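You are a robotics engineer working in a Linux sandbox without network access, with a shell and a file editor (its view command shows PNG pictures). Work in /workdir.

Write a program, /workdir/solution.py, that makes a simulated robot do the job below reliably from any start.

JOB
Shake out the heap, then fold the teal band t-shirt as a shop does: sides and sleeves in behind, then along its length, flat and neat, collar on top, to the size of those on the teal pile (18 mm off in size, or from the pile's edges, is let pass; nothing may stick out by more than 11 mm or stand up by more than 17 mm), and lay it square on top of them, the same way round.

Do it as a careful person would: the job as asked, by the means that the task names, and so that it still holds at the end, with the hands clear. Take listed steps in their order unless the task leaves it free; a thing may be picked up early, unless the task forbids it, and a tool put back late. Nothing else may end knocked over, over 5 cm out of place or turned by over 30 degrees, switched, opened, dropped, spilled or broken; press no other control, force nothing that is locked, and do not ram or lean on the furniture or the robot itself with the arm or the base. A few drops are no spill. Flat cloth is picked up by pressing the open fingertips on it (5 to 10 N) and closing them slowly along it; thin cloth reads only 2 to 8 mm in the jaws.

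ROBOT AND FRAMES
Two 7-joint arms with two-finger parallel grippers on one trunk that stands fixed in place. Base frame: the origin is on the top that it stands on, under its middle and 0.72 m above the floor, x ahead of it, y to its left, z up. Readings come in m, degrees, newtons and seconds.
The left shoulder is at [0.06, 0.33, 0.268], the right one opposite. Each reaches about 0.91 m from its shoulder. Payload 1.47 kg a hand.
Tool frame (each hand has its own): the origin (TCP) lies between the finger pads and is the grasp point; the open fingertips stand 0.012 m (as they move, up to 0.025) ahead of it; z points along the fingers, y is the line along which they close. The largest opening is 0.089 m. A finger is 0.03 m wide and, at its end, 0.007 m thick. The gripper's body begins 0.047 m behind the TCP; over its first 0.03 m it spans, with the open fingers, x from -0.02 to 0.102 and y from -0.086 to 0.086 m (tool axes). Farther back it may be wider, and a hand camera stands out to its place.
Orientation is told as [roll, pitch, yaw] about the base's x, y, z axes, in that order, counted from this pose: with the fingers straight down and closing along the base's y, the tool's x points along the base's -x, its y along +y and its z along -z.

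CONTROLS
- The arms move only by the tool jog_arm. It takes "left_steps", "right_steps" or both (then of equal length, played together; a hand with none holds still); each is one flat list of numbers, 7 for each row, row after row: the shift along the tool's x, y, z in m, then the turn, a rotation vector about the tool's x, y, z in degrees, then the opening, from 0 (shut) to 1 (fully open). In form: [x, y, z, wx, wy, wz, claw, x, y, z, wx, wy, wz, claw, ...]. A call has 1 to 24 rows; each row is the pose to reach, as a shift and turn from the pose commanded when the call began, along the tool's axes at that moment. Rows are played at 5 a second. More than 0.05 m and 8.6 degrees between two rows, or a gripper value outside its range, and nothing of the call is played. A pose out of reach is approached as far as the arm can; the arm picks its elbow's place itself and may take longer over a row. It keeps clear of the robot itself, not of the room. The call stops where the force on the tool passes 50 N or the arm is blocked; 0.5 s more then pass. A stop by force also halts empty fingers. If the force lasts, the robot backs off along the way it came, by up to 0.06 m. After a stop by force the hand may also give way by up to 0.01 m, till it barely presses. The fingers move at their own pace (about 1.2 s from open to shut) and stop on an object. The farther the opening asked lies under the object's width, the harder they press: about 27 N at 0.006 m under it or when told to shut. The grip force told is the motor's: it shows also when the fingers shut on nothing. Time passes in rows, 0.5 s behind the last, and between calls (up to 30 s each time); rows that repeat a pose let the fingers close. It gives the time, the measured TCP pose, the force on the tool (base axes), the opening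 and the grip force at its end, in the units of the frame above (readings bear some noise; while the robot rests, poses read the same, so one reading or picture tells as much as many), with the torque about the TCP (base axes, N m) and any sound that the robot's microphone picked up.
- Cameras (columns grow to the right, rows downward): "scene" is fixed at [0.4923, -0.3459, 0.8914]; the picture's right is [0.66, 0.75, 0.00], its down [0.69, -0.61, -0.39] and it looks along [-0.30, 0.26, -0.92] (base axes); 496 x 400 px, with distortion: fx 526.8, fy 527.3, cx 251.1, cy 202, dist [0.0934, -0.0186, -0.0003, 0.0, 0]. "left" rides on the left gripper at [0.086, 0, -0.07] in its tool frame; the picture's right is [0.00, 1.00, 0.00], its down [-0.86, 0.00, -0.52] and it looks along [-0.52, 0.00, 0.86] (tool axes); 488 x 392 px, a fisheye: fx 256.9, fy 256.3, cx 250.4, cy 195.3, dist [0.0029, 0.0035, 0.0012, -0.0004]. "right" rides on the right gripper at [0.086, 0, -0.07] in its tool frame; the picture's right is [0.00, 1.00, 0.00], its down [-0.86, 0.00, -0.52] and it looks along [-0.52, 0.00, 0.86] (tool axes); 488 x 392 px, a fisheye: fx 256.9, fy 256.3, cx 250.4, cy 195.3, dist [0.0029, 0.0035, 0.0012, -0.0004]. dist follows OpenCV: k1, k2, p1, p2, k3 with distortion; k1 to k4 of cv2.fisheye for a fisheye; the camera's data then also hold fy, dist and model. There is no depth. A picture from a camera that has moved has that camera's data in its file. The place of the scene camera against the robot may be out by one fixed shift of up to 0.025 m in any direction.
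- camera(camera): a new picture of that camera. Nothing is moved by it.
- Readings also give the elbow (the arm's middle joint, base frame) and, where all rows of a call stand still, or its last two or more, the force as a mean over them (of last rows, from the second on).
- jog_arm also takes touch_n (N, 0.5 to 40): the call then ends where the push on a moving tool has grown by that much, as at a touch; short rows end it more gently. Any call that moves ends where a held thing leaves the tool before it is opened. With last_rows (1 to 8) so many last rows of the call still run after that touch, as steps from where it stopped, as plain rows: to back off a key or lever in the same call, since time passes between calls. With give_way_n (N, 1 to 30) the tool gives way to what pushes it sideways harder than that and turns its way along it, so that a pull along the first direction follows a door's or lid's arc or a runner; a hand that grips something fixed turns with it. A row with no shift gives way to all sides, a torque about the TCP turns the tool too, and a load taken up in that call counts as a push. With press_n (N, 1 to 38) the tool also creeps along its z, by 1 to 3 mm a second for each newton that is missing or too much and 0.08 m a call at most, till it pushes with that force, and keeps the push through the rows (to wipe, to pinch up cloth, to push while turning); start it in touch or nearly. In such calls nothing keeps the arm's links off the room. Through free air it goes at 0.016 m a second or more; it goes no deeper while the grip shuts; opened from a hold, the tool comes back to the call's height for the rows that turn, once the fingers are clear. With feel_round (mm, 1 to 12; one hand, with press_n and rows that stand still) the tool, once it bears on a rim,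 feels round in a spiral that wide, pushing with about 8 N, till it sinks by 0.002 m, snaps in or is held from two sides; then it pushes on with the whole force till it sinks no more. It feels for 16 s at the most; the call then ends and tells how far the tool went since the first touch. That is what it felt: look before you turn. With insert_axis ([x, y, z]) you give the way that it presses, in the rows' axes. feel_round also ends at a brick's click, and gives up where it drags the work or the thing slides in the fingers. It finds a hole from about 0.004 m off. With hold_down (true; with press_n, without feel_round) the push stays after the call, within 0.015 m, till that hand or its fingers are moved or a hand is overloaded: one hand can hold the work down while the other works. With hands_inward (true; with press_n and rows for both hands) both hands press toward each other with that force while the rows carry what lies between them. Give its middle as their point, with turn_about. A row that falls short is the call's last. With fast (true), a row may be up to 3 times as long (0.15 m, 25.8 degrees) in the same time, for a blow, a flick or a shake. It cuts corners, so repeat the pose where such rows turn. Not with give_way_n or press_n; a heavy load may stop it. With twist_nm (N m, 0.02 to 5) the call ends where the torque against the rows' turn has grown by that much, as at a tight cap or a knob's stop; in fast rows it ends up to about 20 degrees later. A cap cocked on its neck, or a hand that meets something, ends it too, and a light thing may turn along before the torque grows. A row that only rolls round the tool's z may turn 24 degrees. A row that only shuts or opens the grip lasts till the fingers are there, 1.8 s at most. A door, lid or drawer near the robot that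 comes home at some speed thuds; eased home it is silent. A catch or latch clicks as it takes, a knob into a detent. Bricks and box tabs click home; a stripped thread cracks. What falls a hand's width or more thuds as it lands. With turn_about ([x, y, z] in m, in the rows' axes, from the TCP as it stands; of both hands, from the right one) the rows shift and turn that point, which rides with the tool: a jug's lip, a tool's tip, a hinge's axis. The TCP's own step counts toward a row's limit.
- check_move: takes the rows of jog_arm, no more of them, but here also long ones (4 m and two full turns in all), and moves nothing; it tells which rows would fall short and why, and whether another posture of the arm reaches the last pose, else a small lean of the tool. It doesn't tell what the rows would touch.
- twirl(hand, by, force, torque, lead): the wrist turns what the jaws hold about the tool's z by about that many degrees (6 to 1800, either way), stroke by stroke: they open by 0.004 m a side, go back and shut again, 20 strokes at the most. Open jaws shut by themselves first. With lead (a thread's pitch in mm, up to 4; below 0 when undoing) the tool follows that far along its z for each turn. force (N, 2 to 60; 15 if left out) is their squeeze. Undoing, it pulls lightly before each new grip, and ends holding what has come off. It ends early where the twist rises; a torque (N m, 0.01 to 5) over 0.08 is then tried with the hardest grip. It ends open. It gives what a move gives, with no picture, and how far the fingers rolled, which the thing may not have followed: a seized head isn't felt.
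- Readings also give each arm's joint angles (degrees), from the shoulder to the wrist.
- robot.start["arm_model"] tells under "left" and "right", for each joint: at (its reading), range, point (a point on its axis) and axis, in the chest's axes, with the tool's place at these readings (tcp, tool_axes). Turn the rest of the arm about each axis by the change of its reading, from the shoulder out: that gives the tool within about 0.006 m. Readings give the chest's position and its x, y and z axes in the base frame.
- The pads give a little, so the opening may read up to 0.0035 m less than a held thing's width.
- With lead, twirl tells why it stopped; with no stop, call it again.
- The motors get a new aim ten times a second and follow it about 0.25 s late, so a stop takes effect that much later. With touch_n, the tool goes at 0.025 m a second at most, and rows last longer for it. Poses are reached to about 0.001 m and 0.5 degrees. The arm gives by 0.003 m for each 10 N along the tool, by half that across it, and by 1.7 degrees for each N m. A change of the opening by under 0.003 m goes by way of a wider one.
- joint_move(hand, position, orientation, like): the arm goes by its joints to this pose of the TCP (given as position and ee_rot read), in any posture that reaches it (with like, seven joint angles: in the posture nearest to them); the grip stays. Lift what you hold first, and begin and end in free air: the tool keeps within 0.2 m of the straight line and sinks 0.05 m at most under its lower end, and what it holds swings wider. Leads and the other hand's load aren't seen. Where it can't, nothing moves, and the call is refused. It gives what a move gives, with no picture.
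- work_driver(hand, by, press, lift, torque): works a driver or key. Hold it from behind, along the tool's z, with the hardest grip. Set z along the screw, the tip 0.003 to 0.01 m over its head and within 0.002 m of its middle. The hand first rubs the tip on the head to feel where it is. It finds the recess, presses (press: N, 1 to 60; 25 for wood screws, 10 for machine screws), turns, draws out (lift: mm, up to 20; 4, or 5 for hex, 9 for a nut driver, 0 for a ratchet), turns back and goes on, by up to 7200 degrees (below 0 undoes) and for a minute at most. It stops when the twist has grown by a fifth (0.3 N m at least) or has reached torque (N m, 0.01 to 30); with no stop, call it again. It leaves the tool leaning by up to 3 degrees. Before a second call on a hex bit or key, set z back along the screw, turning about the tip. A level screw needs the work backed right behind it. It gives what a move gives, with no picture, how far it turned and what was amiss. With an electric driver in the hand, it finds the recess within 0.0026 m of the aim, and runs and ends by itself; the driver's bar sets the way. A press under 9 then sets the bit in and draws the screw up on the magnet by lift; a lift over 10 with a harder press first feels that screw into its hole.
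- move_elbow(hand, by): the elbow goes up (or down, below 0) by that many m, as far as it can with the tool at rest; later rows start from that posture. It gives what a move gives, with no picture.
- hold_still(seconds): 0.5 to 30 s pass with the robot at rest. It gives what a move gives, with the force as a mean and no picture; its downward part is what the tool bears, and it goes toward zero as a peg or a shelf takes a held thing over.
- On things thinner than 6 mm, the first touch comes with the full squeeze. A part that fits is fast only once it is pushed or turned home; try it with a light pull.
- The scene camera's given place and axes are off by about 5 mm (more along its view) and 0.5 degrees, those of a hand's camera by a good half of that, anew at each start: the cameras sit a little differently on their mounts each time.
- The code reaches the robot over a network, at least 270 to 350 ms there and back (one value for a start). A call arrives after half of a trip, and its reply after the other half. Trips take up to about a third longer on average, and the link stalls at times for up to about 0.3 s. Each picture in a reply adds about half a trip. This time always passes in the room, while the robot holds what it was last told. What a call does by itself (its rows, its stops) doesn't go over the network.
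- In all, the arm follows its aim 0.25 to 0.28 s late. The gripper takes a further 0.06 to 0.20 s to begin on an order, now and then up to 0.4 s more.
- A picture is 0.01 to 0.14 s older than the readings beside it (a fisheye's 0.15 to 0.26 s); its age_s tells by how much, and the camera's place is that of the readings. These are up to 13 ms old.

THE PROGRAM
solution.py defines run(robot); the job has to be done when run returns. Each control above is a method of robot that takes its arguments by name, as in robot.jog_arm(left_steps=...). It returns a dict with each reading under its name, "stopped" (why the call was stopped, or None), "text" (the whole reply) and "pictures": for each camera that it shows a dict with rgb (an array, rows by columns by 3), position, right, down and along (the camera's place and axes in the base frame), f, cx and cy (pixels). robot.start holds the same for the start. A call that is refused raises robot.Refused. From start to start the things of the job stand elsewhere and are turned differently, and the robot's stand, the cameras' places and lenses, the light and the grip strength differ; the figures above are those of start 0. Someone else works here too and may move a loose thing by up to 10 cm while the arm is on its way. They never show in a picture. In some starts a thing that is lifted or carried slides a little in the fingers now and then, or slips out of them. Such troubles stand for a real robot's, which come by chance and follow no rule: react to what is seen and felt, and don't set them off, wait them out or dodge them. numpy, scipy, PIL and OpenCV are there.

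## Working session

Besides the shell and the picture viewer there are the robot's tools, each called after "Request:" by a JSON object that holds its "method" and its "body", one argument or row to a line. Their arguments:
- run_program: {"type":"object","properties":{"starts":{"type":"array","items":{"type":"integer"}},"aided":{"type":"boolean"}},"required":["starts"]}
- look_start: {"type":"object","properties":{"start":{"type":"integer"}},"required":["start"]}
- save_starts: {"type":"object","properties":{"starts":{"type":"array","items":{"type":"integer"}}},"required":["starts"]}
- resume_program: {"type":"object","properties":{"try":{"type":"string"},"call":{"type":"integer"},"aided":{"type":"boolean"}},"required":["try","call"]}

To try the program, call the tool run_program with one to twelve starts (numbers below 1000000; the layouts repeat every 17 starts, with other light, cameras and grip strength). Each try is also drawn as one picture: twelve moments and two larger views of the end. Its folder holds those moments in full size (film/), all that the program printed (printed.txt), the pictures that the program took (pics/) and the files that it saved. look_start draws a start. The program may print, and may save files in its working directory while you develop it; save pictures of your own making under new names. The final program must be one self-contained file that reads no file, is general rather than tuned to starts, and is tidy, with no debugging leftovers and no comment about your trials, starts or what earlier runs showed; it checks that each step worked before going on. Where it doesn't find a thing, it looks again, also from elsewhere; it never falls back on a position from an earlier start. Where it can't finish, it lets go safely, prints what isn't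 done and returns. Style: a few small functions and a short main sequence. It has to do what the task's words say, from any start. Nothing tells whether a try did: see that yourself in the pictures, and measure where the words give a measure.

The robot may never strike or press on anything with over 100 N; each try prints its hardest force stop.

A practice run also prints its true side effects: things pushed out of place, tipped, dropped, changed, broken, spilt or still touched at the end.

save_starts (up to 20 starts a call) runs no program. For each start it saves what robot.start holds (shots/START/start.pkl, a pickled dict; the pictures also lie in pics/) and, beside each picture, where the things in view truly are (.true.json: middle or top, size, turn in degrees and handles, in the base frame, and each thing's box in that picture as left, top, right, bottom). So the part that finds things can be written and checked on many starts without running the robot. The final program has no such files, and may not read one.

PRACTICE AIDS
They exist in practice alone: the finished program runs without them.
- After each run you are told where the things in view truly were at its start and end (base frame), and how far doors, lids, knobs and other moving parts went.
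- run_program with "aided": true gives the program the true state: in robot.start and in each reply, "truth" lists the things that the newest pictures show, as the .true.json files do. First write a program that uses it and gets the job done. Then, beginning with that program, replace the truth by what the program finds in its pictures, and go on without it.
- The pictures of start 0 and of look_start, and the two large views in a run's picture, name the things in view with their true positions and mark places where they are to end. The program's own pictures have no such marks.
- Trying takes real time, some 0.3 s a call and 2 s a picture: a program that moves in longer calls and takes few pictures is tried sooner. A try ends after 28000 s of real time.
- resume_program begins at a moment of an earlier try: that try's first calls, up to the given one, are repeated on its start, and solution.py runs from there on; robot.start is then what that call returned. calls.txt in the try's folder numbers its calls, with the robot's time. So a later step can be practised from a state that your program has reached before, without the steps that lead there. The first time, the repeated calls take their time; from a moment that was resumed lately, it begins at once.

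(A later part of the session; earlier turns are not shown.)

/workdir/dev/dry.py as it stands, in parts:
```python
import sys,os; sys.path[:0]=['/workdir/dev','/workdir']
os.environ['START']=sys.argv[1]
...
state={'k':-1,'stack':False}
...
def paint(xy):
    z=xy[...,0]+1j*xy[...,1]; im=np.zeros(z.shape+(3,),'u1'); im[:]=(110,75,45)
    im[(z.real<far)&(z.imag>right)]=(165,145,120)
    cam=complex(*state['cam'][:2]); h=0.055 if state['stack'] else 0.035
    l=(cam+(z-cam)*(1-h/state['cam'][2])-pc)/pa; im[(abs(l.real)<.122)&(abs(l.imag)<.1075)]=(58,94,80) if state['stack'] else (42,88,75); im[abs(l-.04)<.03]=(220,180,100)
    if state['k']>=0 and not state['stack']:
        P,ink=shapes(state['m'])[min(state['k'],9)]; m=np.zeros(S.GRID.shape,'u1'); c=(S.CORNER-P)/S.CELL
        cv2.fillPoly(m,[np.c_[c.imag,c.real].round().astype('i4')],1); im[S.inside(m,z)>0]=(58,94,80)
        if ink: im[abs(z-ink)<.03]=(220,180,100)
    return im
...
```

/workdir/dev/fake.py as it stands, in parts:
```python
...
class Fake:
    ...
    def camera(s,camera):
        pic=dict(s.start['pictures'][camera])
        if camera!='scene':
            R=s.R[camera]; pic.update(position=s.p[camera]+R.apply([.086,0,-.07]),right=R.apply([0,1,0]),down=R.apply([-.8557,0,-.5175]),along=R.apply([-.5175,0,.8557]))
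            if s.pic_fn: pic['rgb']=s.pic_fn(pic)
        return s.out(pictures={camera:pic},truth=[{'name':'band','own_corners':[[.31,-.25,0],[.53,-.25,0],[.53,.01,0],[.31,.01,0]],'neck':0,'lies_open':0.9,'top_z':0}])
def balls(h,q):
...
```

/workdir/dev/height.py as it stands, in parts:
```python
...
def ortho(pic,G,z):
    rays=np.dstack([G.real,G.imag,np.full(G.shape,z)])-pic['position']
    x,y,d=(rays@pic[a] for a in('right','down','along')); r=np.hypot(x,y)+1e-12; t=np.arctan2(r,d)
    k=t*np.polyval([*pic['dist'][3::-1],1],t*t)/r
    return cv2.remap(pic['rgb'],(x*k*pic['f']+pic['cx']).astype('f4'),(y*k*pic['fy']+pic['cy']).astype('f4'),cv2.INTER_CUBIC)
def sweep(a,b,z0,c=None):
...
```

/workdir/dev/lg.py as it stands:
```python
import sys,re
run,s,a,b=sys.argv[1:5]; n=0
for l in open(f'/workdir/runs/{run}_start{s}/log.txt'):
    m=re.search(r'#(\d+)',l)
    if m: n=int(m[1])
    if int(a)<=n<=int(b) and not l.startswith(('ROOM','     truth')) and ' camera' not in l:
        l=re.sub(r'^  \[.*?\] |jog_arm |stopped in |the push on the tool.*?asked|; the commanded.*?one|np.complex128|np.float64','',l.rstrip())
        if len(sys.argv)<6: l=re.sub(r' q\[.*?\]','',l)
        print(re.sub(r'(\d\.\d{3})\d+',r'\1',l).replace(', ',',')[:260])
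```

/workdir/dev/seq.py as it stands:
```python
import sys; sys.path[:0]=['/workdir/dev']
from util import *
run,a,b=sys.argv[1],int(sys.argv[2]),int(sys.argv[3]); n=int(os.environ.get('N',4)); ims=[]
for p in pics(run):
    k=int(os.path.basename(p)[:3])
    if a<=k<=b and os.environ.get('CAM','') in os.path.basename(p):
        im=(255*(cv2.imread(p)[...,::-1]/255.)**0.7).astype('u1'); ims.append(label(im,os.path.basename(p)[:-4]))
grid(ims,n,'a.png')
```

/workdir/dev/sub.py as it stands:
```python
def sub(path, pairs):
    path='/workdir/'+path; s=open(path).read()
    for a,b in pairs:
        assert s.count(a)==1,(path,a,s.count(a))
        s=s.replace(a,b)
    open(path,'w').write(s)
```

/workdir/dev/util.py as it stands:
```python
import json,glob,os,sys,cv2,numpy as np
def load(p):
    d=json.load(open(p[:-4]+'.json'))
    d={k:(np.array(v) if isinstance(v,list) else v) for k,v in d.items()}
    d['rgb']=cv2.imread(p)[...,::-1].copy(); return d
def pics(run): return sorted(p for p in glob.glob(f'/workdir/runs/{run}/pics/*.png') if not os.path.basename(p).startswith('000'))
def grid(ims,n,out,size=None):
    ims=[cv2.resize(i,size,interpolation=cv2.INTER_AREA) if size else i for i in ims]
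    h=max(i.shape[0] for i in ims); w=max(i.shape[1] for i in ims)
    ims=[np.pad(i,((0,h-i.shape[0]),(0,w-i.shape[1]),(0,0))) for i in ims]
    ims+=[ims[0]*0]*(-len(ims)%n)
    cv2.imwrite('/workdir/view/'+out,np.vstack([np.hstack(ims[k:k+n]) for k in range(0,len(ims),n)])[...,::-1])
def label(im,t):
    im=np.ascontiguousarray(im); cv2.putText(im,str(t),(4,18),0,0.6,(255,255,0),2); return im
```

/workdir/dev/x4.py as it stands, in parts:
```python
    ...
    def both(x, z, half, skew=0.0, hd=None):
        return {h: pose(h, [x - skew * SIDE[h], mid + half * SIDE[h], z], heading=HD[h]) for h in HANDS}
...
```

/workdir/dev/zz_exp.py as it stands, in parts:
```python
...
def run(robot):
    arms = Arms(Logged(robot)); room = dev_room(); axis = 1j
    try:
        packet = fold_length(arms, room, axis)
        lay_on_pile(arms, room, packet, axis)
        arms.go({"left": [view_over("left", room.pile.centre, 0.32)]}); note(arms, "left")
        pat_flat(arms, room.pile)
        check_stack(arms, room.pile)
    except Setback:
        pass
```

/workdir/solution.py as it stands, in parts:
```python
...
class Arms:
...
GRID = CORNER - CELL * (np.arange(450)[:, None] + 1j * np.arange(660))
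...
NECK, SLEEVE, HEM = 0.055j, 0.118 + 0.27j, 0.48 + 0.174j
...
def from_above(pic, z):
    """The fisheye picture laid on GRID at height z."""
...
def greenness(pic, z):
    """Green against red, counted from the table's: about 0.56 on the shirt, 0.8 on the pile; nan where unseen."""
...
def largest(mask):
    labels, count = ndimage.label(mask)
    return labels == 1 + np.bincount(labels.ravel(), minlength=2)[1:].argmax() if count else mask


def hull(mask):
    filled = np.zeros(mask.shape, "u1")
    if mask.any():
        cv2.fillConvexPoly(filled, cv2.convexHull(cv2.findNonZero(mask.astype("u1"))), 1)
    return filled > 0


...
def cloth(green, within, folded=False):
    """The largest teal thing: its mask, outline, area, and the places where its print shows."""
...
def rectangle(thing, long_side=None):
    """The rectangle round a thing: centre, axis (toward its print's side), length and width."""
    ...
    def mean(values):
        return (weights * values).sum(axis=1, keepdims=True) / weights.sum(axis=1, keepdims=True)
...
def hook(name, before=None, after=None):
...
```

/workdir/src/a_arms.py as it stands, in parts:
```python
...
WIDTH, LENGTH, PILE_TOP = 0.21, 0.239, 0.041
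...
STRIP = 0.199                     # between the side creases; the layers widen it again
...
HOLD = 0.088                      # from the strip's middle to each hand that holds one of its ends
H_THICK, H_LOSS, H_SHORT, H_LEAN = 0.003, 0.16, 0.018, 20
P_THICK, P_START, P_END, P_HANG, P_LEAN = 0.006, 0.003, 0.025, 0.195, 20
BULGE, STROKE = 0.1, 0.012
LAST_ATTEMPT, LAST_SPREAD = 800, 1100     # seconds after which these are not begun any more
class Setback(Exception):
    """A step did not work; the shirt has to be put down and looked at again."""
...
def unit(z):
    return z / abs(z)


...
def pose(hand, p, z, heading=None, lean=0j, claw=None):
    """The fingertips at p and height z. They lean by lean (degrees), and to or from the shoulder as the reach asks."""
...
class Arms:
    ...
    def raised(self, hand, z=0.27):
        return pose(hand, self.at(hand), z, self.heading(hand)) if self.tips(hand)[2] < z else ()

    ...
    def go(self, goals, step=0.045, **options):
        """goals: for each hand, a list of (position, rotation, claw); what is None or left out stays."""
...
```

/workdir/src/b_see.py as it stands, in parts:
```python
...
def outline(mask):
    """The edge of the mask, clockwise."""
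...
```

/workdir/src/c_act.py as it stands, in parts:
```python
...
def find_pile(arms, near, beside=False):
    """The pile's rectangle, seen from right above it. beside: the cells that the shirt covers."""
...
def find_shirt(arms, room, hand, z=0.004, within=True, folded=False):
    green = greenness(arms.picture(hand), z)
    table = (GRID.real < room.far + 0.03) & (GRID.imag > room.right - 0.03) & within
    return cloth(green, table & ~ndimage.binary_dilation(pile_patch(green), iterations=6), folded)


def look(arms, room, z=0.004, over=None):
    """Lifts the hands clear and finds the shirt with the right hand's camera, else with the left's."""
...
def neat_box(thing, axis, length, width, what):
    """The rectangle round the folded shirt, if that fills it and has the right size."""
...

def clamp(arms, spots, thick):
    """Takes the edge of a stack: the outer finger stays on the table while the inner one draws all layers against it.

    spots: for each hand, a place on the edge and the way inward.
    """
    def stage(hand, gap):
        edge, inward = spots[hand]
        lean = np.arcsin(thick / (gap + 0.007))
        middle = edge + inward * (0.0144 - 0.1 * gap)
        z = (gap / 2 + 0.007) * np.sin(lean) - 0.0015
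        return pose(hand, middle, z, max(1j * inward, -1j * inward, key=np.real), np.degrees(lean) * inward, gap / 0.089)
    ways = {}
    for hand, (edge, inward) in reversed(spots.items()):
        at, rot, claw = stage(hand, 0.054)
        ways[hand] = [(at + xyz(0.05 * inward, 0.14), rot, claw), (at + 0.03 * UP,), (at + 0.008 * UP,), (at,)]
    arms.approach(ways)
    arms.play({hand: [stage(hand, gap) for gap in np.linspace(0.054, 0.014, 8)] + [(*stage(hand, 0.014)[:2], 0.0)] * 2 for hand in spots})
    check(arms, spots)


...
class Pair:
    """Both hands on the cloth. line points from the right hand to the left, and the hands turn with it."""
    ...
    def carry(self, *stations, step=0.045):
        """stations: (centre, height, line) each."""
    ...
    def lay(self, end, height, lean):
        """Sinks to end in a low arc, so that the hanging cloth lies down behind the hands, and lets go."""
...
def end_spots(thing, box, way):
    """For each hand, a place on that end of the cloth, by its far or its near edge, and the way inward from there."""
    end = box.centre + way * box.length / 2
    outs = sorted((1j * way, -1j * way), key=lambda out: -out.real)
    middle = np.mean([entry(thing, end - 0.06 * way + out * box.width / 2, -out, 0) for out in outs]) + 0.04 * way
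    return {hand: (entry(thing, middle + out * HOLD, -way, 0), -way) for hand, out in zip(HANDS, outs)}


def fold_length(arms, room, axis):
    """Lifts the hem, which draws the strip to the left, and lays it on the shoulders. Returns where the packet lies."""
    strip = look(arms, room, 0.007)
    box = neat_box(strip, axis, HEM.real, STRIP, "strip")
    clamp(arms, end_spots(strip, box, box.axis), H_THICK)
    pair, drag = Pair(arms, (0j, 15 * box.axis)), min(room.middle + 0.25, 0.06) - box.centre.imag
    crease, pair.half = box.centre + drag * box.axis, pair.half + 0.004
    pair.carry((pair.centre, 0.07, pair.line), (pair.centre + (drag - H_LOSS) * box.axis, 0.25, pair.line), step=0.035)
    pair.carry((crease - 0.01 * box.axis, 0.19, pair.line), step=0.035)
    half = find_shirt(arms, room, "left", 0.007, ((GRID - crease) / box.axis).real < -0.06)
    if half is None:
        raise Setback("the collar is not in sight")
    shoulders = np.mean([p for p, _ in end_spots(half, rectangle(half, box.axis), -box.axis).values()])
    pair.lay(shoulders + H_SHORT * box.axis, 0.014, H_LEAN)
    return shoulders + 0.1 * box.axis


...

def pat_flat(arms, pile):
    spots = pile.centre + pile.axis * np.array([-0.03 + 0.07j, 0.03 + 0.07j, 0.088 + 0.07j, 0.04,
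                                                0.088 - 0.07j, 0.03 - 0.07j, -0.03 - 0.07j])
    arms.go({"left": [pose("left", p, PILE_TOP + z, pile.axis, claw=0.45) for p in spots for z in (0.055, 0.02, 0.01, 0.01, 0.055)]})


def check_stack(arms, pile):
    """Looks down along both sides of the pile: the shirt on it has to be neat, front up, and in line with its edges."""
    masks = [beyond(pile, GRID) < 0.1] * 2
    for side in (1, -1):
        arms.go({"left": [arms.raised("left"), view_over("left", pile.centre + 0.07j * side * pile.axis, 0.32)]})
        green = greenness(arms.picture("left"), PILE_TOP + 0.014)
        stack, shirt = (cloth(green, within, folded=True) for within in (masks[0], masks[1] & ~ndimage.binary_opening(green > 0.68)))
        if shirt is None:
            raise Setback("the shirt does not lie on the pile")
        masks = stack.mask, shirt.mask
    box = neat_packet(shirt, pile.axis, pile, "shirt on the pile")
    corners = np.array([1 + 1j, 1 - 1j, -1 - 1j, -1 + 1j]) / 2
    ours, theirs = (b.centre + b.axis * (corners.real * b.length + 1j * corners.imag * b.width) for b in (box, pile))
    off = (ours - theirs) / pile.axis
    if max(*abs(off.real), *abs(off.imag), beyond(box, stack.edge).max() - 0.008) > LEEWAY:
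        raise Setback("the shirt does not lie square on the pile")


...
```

View /workdir/view/a.png

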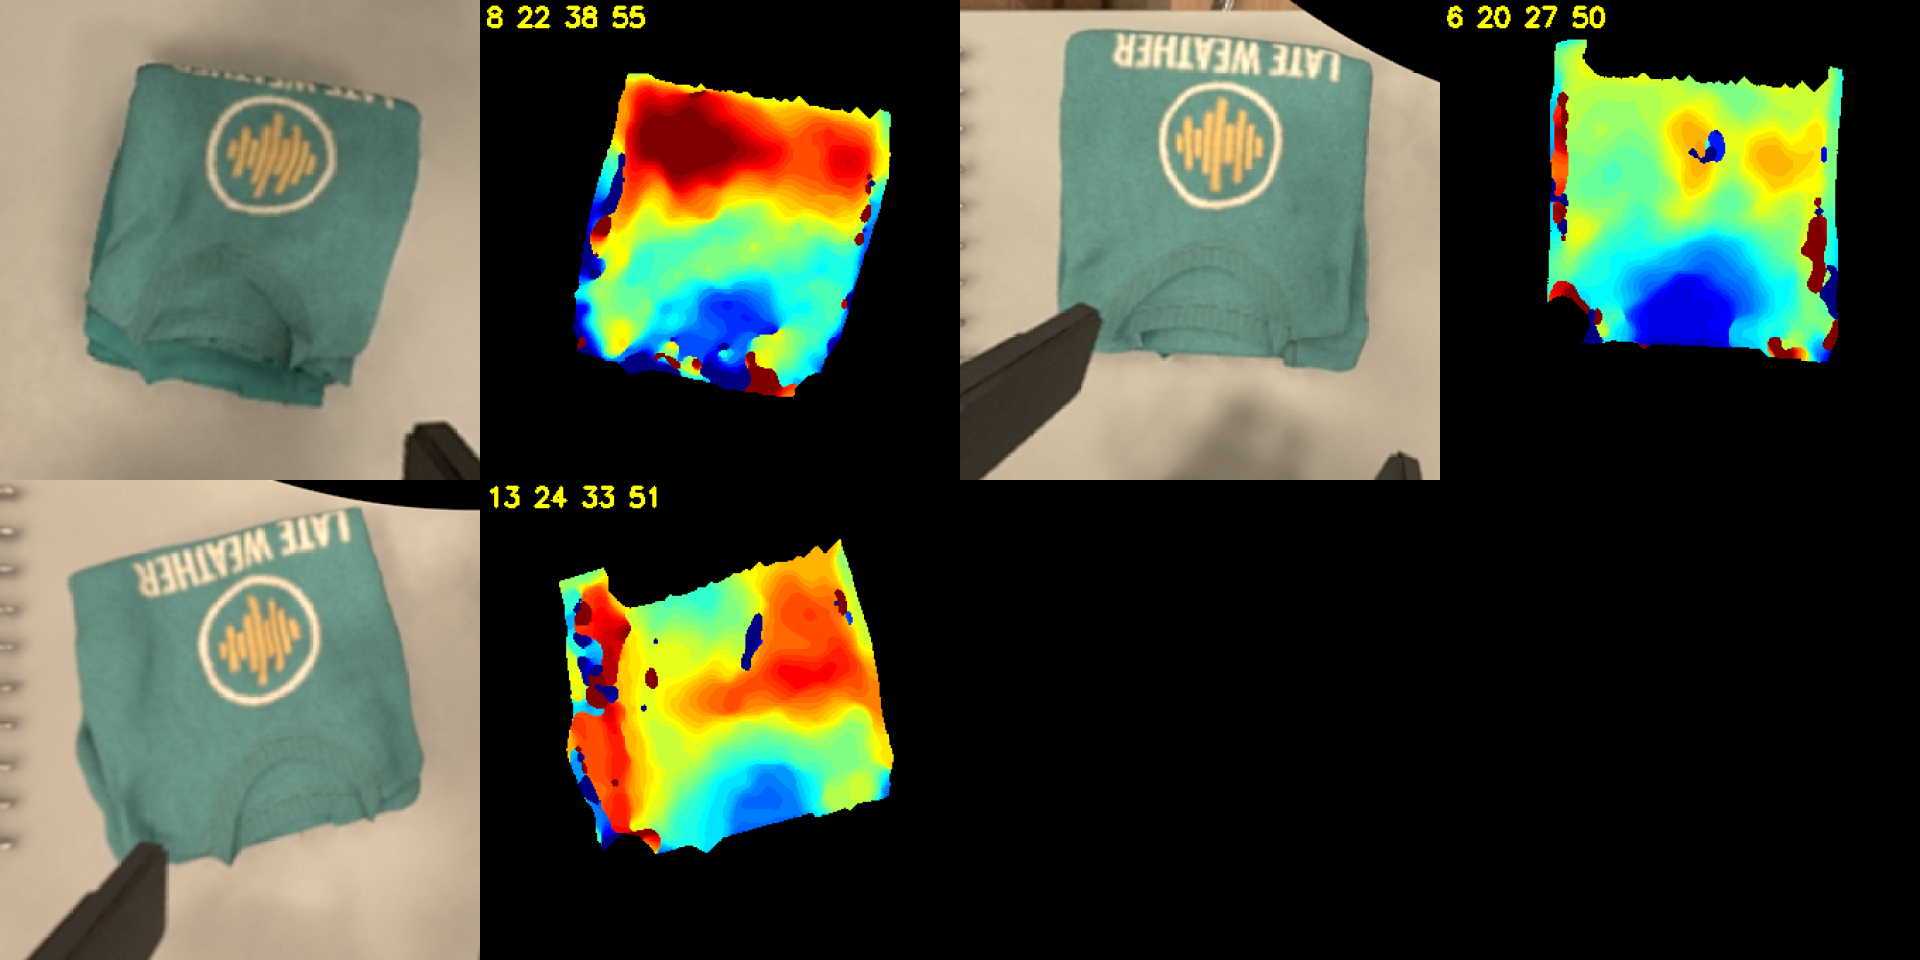

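```bash
cd /workdir; python - <<'EOF'
import sys; sys.path.insert(0,'/workdir/dev')
from sub import sub
s=open('src/c_act.py').read()
a=s.index('def fold_length'); b=s.index('def pat_flat')
s=s[:a]+'''def lying_half(pair, room, crease, axis):
    """Holds the cloth up over the crease and finds what still lies on the table on the collar's side."""
    pair.carry((crease - 0.03 * axis, 0.235, pair.line), step=0.035)
    return find_shirt(pair.arms, room, "left", 0.007, ((GRID - crease) / axis).real < -0.11)


def take_packet(arms, room, near, axis):
    """Checks the packet, which lies collar down, finds the pile anew and takes the packet by its open end."""
    packet = look(arms, room, 0.016, near)
    box = neat_box(packet, axis, LENGTH, WIDTH, "packet")
    room.pile = find_pile(arms, room.pile.centre, ndimage.binary_dilation(packet.mask, iterations=5))
    clamp(arms, end_spots(packet, box, -box.axis), P_THICK, P_BITE)
    pair = Pair(arms)
    pair.carry((pair.centre + 0.04 * axis, 0.1, pair.line), step=0.035)
    return pair


def fold_length(arms, room, axis):
    """Lifts the hem, which draws the strip to the left, lays it on the shoulders and lifts both. Returns that hold."""
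    strip = look(arms, room, 0.007)
    box = neat_box(strip, axis, HEM.real, STRIP, "strip")
    axis, drag = box.axis, min(room.middle + 0.25, 0.06) - box.centre.imag
    clamp(arms, end_spots(strip, box, axis), H_THICK, 0.013)
    pair, crease = Pair(arms, (0j, 15 * axis)), box.centre + drag * axis
    pair.half += 0.004
    pair.carry((pair.centre, 0.07, pair.line), (pair.centre + (drag - H_LOSS) * axis, 0.25, pair.line), step=0.035)
    half = lying_half(pair, room, crease, axis)
    for _ in range(3 if half else 0):
        shoulders = np.mean([p for p, _ in end_spots(half, rectangle(half, axis), -axis).values()])
        pair.carry((shoulders + 0.22 * axis, 0.19, pair.line), step=0.035)
        pair.lay(shoulders + H_SHORT * axis, 0.014, H_LEAN)
        pair = take_packet(arms, room, shoulders + 0.1 * axis, axis)
        half = lying_half(pair, room, crease, axis)
        if half is None:
            return pair
    raise Setback("the hands did not get hold of both halves")


# ---------------------------------------------------------------- stacking

def lay_on_pile(pair, room):
    """Sets the fold of the hanging packet on the pile's far edge and lays the packet down toward the robot, collar up."""
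    arms, pile, line = pair.arms, room.pile, room.pile.axis * 1j
    start, end = pile.centre + pile.axis * (LENGTH / 2 - P_START), pile.centre + pile.axis * (P_END - LENGTH / 2)
    pair.carry((pair.centre + 0.05, 0.295, unit(pair.line + line)), (start, 0.295, line), step=0.035)
    pair.carry((start, PILE_TOP + P_HANG, line), step=0.025)
    pair.lay(end, PILE_TOP + 0.014, P_LEAN)
    arms.go({"left": [arms.raised("left")], "right": [pose("right", complex(0.36, room.middle), 0.27)]})


'''+s[b:]
open('src/c_act.py','w').write(s)
sub('src/c_act.py',[("def clamp(arms, spots, thick):","def clamp(arms, spots, thick, bite):"),
("    spots: for each hand, a place on the edge and the way inward.\n","    spots: for each hand, a place on the edge and the way inward. The fingers meet bite inside the edge.\n"),
("middle = edge + inward * (0.0144 - 0.1 * gap)","middle = edge + inward * np.interp(gap, [0.014, wide], [bite, wide / 2 - 0.018])"),
("    ways = {}\n","    wide, ways = bite + 0.042, {}\n"),("stage(hand, 0.054)","stage(hand, wide)"),("np.linspace(0.054, 0.014, 8)","np.linspace(wide, 0.014, 9)")])
sub('src/d_main.py',[("    packet = fold_length(arms, room, axis)\n    lay_on_pile(arms, room, packet, axis)\n","    lay_on_pile(fold_length(arms, room, axis), room)\n")])
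sub('dev/zz_exp.py',[("        packet = fold_length(arms, room, axis)\n        lay_on_pile(arms, room, packet, axis)\n","        lay_on_pile(fold_length(arms, room, axis), room)\n")])
sub('src/a_arms.py',[("0.003, 0.16, 0.018, 20","0.003, 0.16, 0.034, 20"),("BULGE, STROKE = 0.1, 0.012","BULGE, STROKE, P_BITE = 0.08, 0.012, 0.022")])
sub('dev/dry.py',[("if state['k']>=0 and not state['stack']:","if 0<=state['k']<10 and not state['stack']:")])
EOF
export OMP_NUM_THREADS=1 OPENBLAS_NUM_THREADS=1; sh dev/build.sh; cat dev/zz_exp.py >> solution.py; EXP=1 python dev/dry.py 7 | tail -20
```

```text
STRIP beyond 0.0034 fill 1.000 call 2 t 2
  !! arms close call 3 row 2 0.044 [0.46 0.09 0.09] [0.29 0.09 0.09]
  !! arms close call 4 row 0 0.042 [0.46 0.11 0.02] [0.29 0.11 0.02]
PACKET beyond 0.0000 fill 0.990 call 11 t 21
  !! arms close call 16 row 5 0.044 [0.46 0.03 0.26] [0.29 0.03 0.26]
PAT call 22 t 47
STACK beyond 0.0003 fill 1.013 call 26 t 62
DONE call 26 t 62
time 62.30000000000001
```

Request:
{"method": "resume_program", "body": {
  "try": "023_start58",
  "call": 102,
  "aided": true
}}

```text
start 58: the program ran to its end; ended at 418 s after 55 calls; force stops 0; side effects: none; picture: runs/029_start58/film.png
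truly, at the start (base frame, m): teal band t-shirt middle [0.576, -0.214, 0.035], its own corners (two of the hem, then the upper outer ends) [[0.497, -0.199, 0.002], [0.575, -0.191, 0.001], [0.579, -0.314, 0.001], [0.526, -0.134, 0.003]], the middle of its top edge [0.661, -0.279, 0.002], 17% lying open; folded teal t-shirt middle [0.455, 0.291, 0.031], turned 80.0 degrees; folded teal t-shirt middle [0.457, 0.294, 0.01], turned 78.0 degrees
truly, at the end (base frame, m): teal band t-shirt middle [0.454, 0.296, 0.052], its own corners (two of the hem, then the upper outer ends) [[0.328, 0.264, 0.063], [0.342, 0.344, 0.051], [0.443, 0.253, 0.046], [0.461, 0.347, 0.056]], the middle of its top edge [0.353, 0.316, 0.05], 28% lying open; folded teal t-shirt middle [0.454, 0.291, 0.031], turned 80.0 degrees; folded teal t-shirt middle [0.457, 0.294, 0.01], turned 78.0 degrees
```

```bash
cd /workdir; python dev/lg.py 029 58 0 99 | grep -v "^$" | grep -v joint_move; grep "truth" runs/029_start58/log.txt | sed -E "s/.*'top_z': ([0-9.]+).*/\1/" | tr '\n' ' '; N=5 python dev/seq.py 029_start58 149 299
```

```text
t=313.5 #1 5   L [0.333,0.127,0.295] F[-1.0,0.0,-0.6] w89.0 R [0.280,-0.264,0.294] F[0.8,0.1,-0.4] w88.8
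t=321.0 #4 1   L [0.296,0.329,0.424] F[-0.8,0.6,0.0] w89.0 R [0.365,-0.172,0.503] F[-0.4,-0.5,0.5] w88.8
STRIP {'centre': (0.326-0.111j),'axis': (-0.130+0.991j),'length': 0.480,'width': 0.198} beyond 0.005 fill 0.983 False [198,200,198,197,196,195,191]
  spots [(0.378+0.138j),(0.203+0.118j)]
t=328.9 #8 6   L [0.380,0.128,0.024] F[0.2,-0.2,2.1] w55.1 R [0.205,0.110,0.025] F[0.4,0.0,2.6] w55.0
t=332.8 #9 11   L [0.380,0.128,0.027] F[-0.8,-0.3,7.6] w5.9 R [0.205,0.110,0.027] F[-0.1,0.0,5.2] w5.5
t=336.4 #11 10   L [0.382,0.138,0.274] F[0.8,-0.8,0.4] w4.5 R [0.201,0.110,0.273] F[-1.5,0.2,0.6] w4.7
t=339.2 #13 3   L [0.398,0.041,0.260] F[-0.8,0.2,-1.2] w4.5 R [0.219,0.011,0.257] F[-0.4,-0.6,-0.6] w4.7
  spots [(0.419-0.146j),(0.244-0.166j)]
t=342.4 #16 2   L [0.393,0.073,0.215] F[-0.6,-0.3,0.4] w4.5 R [0.213,0.044,0.213] F[0.8,-0.2,0.1] w4.7
t=346.3 #18 12   L [0.419,-0.121,0.038] F[-1.1,0.8,0.4] w4.5 R [0.238,-0.140,0.037] F[2.1,0.9,2.6] w5.1
t=350.3 #20 5   L [0.441,-0.130,0.099] F[0.1,-0.2,0.1] w35.2 R [0.217,-0.153,0.095] F[0.1,-0.4,-0.6] w36.1
t=352.7 #22 5   L [0.437,-0.120,0.294] F[0.6,0.3,-0.3] w35.2 R [0.215,-0.146,0.293] F[-0.9,-0.3,0.8] w36.1
t=359.1 #25 1   L [0.295,0.329,0.424] F[0.2,0.0,0.4] w89.0 R [0.293,-0.083,0.353] F[0.1,0.7,0.3] w88.3
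PACKET {'centre': (0.319-0.053j),'axis': (-0.087+0.996j),'length': 0.241,'width': 0.212} beyond 0.002 fill 0.967 False [196,206,209,212,215,213,207]
t=362.0 #27 3   L [0.419,0.293,0.424] F[0.2,-0.5,-0.2] w89.0
  pile {'centre': (0.460+0.291j),'axis': (0.986-0.165j),'length': 0.239,'width': 0.21,'print': (0.013-0.004j)}
  spots [(0.416-0.148j),(0.241-0.170j)]
t=369.1 #31 6   L [0.415,-0.135,0.027] F[0.2,-0.1,1.9] w64.1 R [0.242,-0.158,0.028] F[1.3,-0.5,2.5] w63.3
t=373.0 #32 11   L [0.415,-0.134,0.030] F[-0.5,-0.4,6.4] w7.3 R [0.245,-0.152,0.031] F[0.3,-0.2,13.2] w6.5
t=376.2 #34 5   L [0.410,-0.085,0.124] F[-0.5,-1.1,-0.9] w6.8 R [0.234,-0.109,0.124] F[0.9,-0.2,-0.3] w4.5
t=378.8 #36 6   L [0.397,0.041,0.258] F[0.7,-0.2,-1.1] w6.8 R [0.220,0.018,0.259] F[0.3,0.8,-0.3] w4.5
t=384.9 #39 16   L [0.592,0.36,0.317] F[-0.9,-0.5,0.1] w6.4 R [0.555,0.180,0.319] F[0.1,0.3,-0.5] w4.5
t=387.0 #41 3   L [0.591,0.36,0.257] F[-0.8,-0.1,-1.2] w6.4 R [0.556,0.182,0.262] F[-0.3,0.3,-0.9] w4.5
t=391.0 #43 12   L [0.377,0.395,0.077] F[0.8,-2.4,5.1] w7.2 R [0.344,0.221,0.079] F[-0.5,0.6,1.9] w4.5
t=394.9 #45 5   L [0.367,0.417,0.135] F[-0.7,-0.5,0.2] w35.5 R [0.328,0.203,0.138] F[-0.1,-0.2,-0.5] w35.3
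t=398.1 #47 8   L [0.375,0.416,0.291] F[-0.1,-0.5,0.1] w35.5 R [0.360,-0.109,0.294] F[0.0,0.2,0.1] w35.3
t=401.3 #48 11   L [0.427,0.296,0.341] F[-0.2,0.7,-1.1] w88.3
PAT
t=407.6 #50 24   L [0.503,0.285,0.117] F[-1.3,0.9,0.0] w40.3
t=412.9 #51 22   L [0.420,0.228,0.118] F[-0.6,0.7,0.1] w40.3
t=415.4 #52 8   L [0.438,0.359,0.340] F[0.7,-0.3,-0.1] w88.3
t=417.7 #54 4   L [0.415,0.232,0.341] F[-0.5,0.4,-0.1] w88.3
STACK {'centre': (0.451+0.293j),'axis': (0.986-0.165j),'length': 0.241,'width': 0.212} beyond 0.001 fill 0.965 (0.017+0.008j) [197,205,212,215,214,207,188]
DONE
0.03 0.036 0.284 0.266 0.266 0.222 0.041 0.041 0.041 0.041 0.04 0.133 0.267 0.267 0.328 0.268 0.085 0.083 0.083 0.076 0.076 
```

View /workdir/view/a.png

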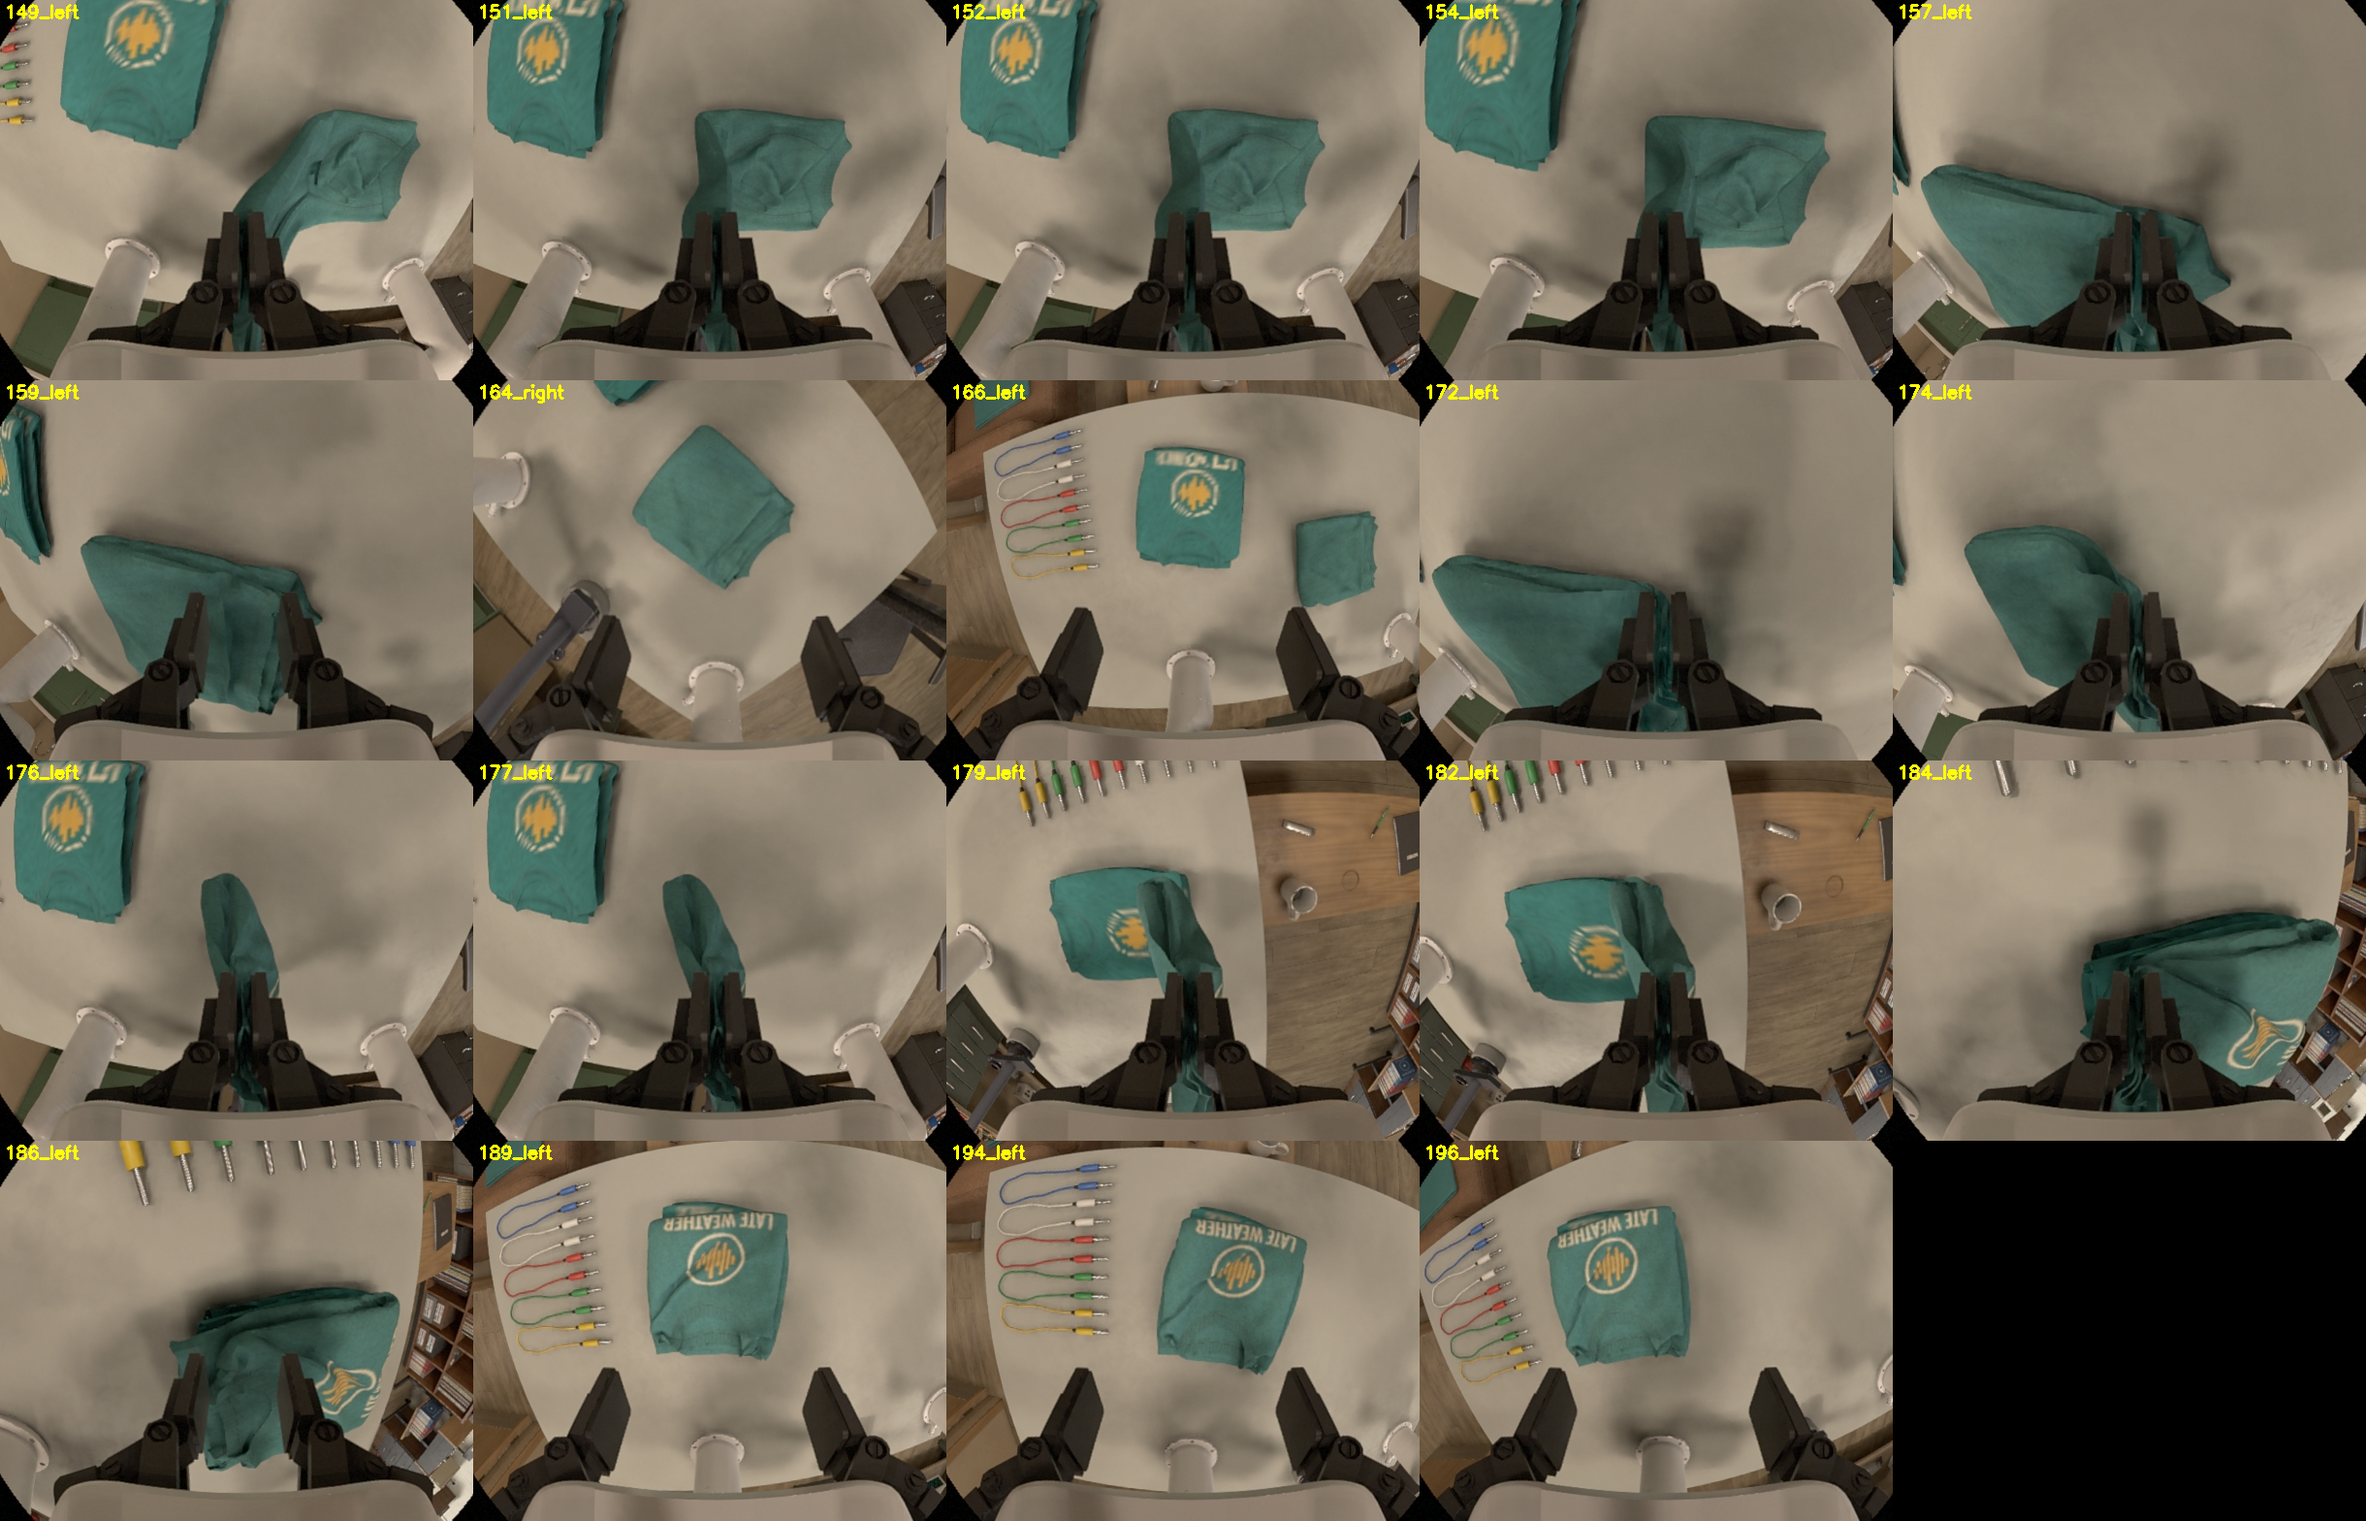

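```bash
cd /workdir; cat > dev/top.py <<'EOF'
"""Final stack of each run: both views, height map; true pile outline."""
import sys,re; sys.path[:0]=['/workdir/dev','/workdir']
from height import *
LAY = {0:(.367+.267j,93),1:(.412+.301j,95),2:(.372+.262j,76),4:(.358+.209j,105),5:(.417+.356j,111),6:(.423+.336j,74),7:(.455+.291j,80),8:(.441+.349j,82),9:(.54+.341j,106),10:(.544+.263j,107),11:(.317+.296j,74),12:(.345+.251j,99),13:(.541+.345j,107),14:(.557+.3j,97),15:(.536+.32j,111),16:(.319+.206j,75)}
ims=[]
for a in sys.argv[1:]:
  for d in sorted(glob.glob(f'/workdir/runs/{a}' if '_' in a else f'/workdir/runs/{a}_start*'),key=lambda s:int(s.split('start')[1])):
    run=os.path.basename(d); s=int(run.split('start')[1]); ps=pics(run); k=-1; found=[]; truth=None
    if os.path.exists(d+'/log.txt'):
        for l in open(d+'/log.txt'):
            if ' camera ' in l: k+=1
            if l.startswith('     truth'): truth=eval(l[10:])
            if l.startswith('STACK'): found.append((k,truth))
    else: found=[(len(ps)-1,None)]
    for k,truth in found:
        c,yaw=LAY[s%17]; ax=np.exp(1j*np.radians(yaw-90)); A,B=load(ps[k-1]),load(ps[k])
        G=c+ax*(0.155+0.14j-0.0007*(np.arange(443)[:,None]+1j*np.arange(400)))
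        px=lambda z:np.array([((0.155+0.14j-(z-c)/ax)/0.0007).imag,((0.155+0.14j-(z-c)/ax)/0.0007).real]).T.astype('i4')
        o=[ortho(p,G,0.052).astype(float) for p in(A,B)]; im=np.hstack([o[0][:,:200],o[1][:,200:]])
        im=np.ascontiguousarray((255*np.clip(im/np.percentile(im,98),0,1)**.85).astype('u1'))
        cv2.polylines(im,[px(c+ax*np.array([.122+.1075j,.122-.1075j,-.122-.1075j,-.122+.1075j]))],1,(255,255,255),1)
        if truth:
            for p in truth['corners']: cv2.circle(im,tuple(px(np.array(complex(*p[:2]))).tolist()),3,(255,0,0),-1)
            for p in truth['own_corners']: cv2.circle(im,tuple(px(np.array(complex(*p[:2]))).tolist()),3,(0,0,255),-1)
        ims.append(label(im,'%s %s'%(run.replace('_start',':'),truth['top_z'] if truth else '')))
        if os.environ.get('H'): ims.append(cv2.resize(sweep(A,B,0.041,c)[1],(400,400)))
grid(ims,min(len(ims),int(os.environ.get('N',4))),'a.png')
EOF
H=1 python dev/top.py 029 022_start34; python - <<'EOF'
import cv2; a=cv2.imread('/workdir/view/a.png'); cv2.imwrite('/workdir/view/a.png',cv2.resize(a,None,fx=1.25,fy=1.25,interpolation=cv2.INTER_CUBIC))
EOF
tail -3 runs/029_start58/log.txt | cut -c1-400
```

```text
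     truth {'centre': [0.454, 0.296, 0.052], 'corners': [[0.545, 0.18, 0.056], [0.553, 0.379, 0.044], [0.339, 0.405, 0.045], [0.31, 0.222, 0.042]], 'top_z': 0.076, 'own_corners': [[0.328, 0.264, 0.063], [0.342, 0.344, 0.051], [0.443, 0.253, 0.046], [0.461, 0.347, 0.056]], 'lies_open': 0.28, 'neck': [0.353, 0.316, 0.05]}
STACK {'centre': (0.4514+0.293j), 'axis': (0.9863-0.165j), 'length': 0.2418, 'width': 0.2121} beyond 0.0017 fill 0.965 (0.0172+0.008j) [197, 205, 212, 215, 214, 207, 188]
DONE
```

View /workdir/view/a.png

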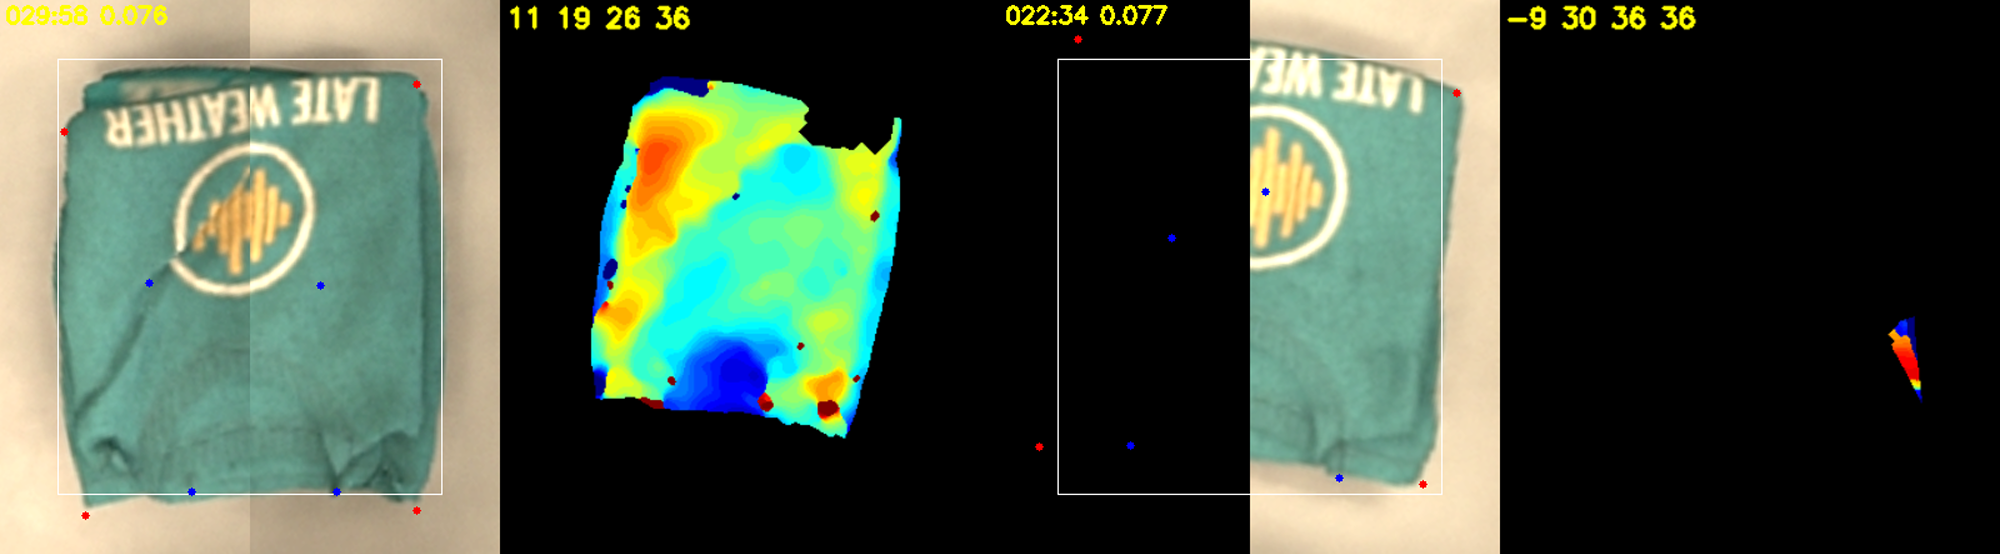

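```bash
cd /workdir; python - <<'EOF'
import sys; sys.path.insert(0,'/workdir/dev')
from sub import sub
sub('src/a_arms.py',[("0.006, 0.003, 0.025, 0.195, 20","0.006, -0.02, 0.036, 0.21, 20"),("0.08, 0.012, 0.022","0.08, 0.04, 0.022")])
sub('src/c_act.py',[('''    spots = pile.centre + pile.axis * np.array([-0.03 + 0.07j, 0.03 + 0.07j, 0.088 + 0.07j, 0.04,
                                                0.088 - 0.07j, 0.03 - 0.07j, -0.03 - 0.07j])
''','''    row = np.array([-0.085, -0.025, 0.035, 0.09]) + 0.068j
    spots = pile.centre + pile.axis * np.r_[row, 0.09, 0.04, row[::-1].conj()]
'''),
('''        stack, shirt = (cloth(green, within, folded=True) for within in (masks[0], masks[1] & ~ndimage.binary_opening(green > 0.68)))
''','''        own = hull(largest(ndimage.binary_opening((green > 0.3) & (green < 0.68), iterations=3)))
        stack, shirt = (cloth(green, within, folded=True) for within in (masks[0], masks[1] & ndimage.binary_dilation(own)))
''')])
EOF
export OMP_NUM_THREADS=1 OPENBLAS_NUM_THREADS=1; sh dev/build.sh; cat > dev/stk.py <<'EOF'
import sys,re; sys.path[:0]=['/workdir/dev','/workdir']
from util import *
import solution as S
from types import SimpleNamespace as NS
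def px(z): c=(S.CORNER-z)/S.CELL; return np.array([c.imag,c.real]).T
ims=[]; got=[]
S.hook('cloth',after=lambda r,*a,**k: got.append(r))
for a in sys.argv[1:]:
  for d in sorted(glob.glob(f'/workdir/runs/{a}' if '_' in a else f'/workdir/runs/{a}_start*'),key=lambda s:int(s.split('start')[1])):
    run=os.path.basename(d); ps=pics(run); k=-1
    for l in open(d+'/log.txt'):
        if ' camera ' in l: k+=1
        if l.startswith('  pile'): pile=NS(**{'print':0.013-0.004j,**eval(l[7:])})
        if l.startswith('STACK'):
            two=[load(p) for p in ps[k-1:k+1]]; it=iter(two); print(run)
            arms=NS(go=lambda *a:None,raised=lambda h:(),picture=lambda h:next(it))
            try: S.check_stack(arms,pile)
            except S.Setback as e: pass
            st,sh=got[-2:]; x,y=px(pile.centre).astype(int); g=S.greenness(two[1],S.PILE_TOP+0.014)
            for im in [(255*(S.from_above(two[1],S.PILE_TOP+0.014)/255)**.7).astype('u1')]+([cv2.applyColorMap((np.nan_to_num(g).clip(0,1)*255).astype('u1'),cv2.COLORMAP_JET)[...,::-1]] if os.environ.get('G') else []):
                im=cv2.resize(im[y-80:y+80,x-80:x+80],None,fx=3,fy=3,interpolation=cv2.INTER_CUBIC)
                for t,col in ((st,(255,255,255)),(sh,(255,0,0))):
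                    if t: cv2.polylines(im,[((px(t.edge)-[x-80,y-80]+.33)*3).astype('i4')],1,col,1)
                ims.append(label(im,run))
grid(ims,min(4,len(ims)),'a.png')
EOF
G=1 python dev/stk.py 029 027 023_start57 023_start53; cat dev/zz_exp.py >> solution.py; EXP=1 python dev/dry.py 7 | tail -20
```

```text
029_start58
STACK {'centre': (0.4477+0.2936j), 'axis': (0.9877-0.1564j), 'length': 0.234, 'width': 0.2121} beyond 0.0019 fill 0.957 (0.017+0.0049j) [197, 205, 212, 215, 214, 209, 195]
DONE
027_start58
STACK {'centre': (0.4754+0.282j), 'axis': (0.9816-0.1908j), 'length': 0.2103, 'width': 0.2134} beyond 0.0024 fill 0.962 (0.0179+0.0043j) [196, 207, 211, 214, 216, 212, 205]
SETBACK the shirt on the pile is not neat
023_start57
STACK {'centre': (0.4383+0.3372j), 'axis': (0.9724-0.2334j), 'length': 0.249, 'width': 0.2296} beyond 0.0025 fill 0.952 (0.0388-0.0187j) [212, 223, 230, 230, 230, 228, 206]
DONE
023_start53
STACK {'centre': (0.3672+0.2487j), 'axis': (0.9483-0.3173j), 'length': 0.2497, 'width': 0.2141} beyond 0.0013 fill 0.948 (0.0383-0.0004j) [199, 211, 214, 214, 214, 210, 204]
SETBACK the shirt does not lie square on the pile
STRIP beyond 0.0034 fill 1.000 call 2 t 2
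  !! arms close call 3 row 2 0.044 [0.46 0.09 0.09] [0.29 0.09 0.09]
  !! arms close call 4 row 0 0.042 [0.46 0.11 0.02] [0.29 0.11 0.02]
  !! IK call 9 row 5 left [ 0.49  -0.173  0.097] 0.006 1.1 [ 56.  73. -11.  23.  -2.  99.  51.]
PACKET beyond 0.0000 fill 0.990 call 11 t 21
  !! arms close call 16 row 5 0.044 [0.46 0.03 0.26] [0.29 0.03 0.26]
PAT call 22 t 48
STACK beyond 0.0003 fill 1.010 call 27 t 67
DONE call 27 t 67
time 67.15
```

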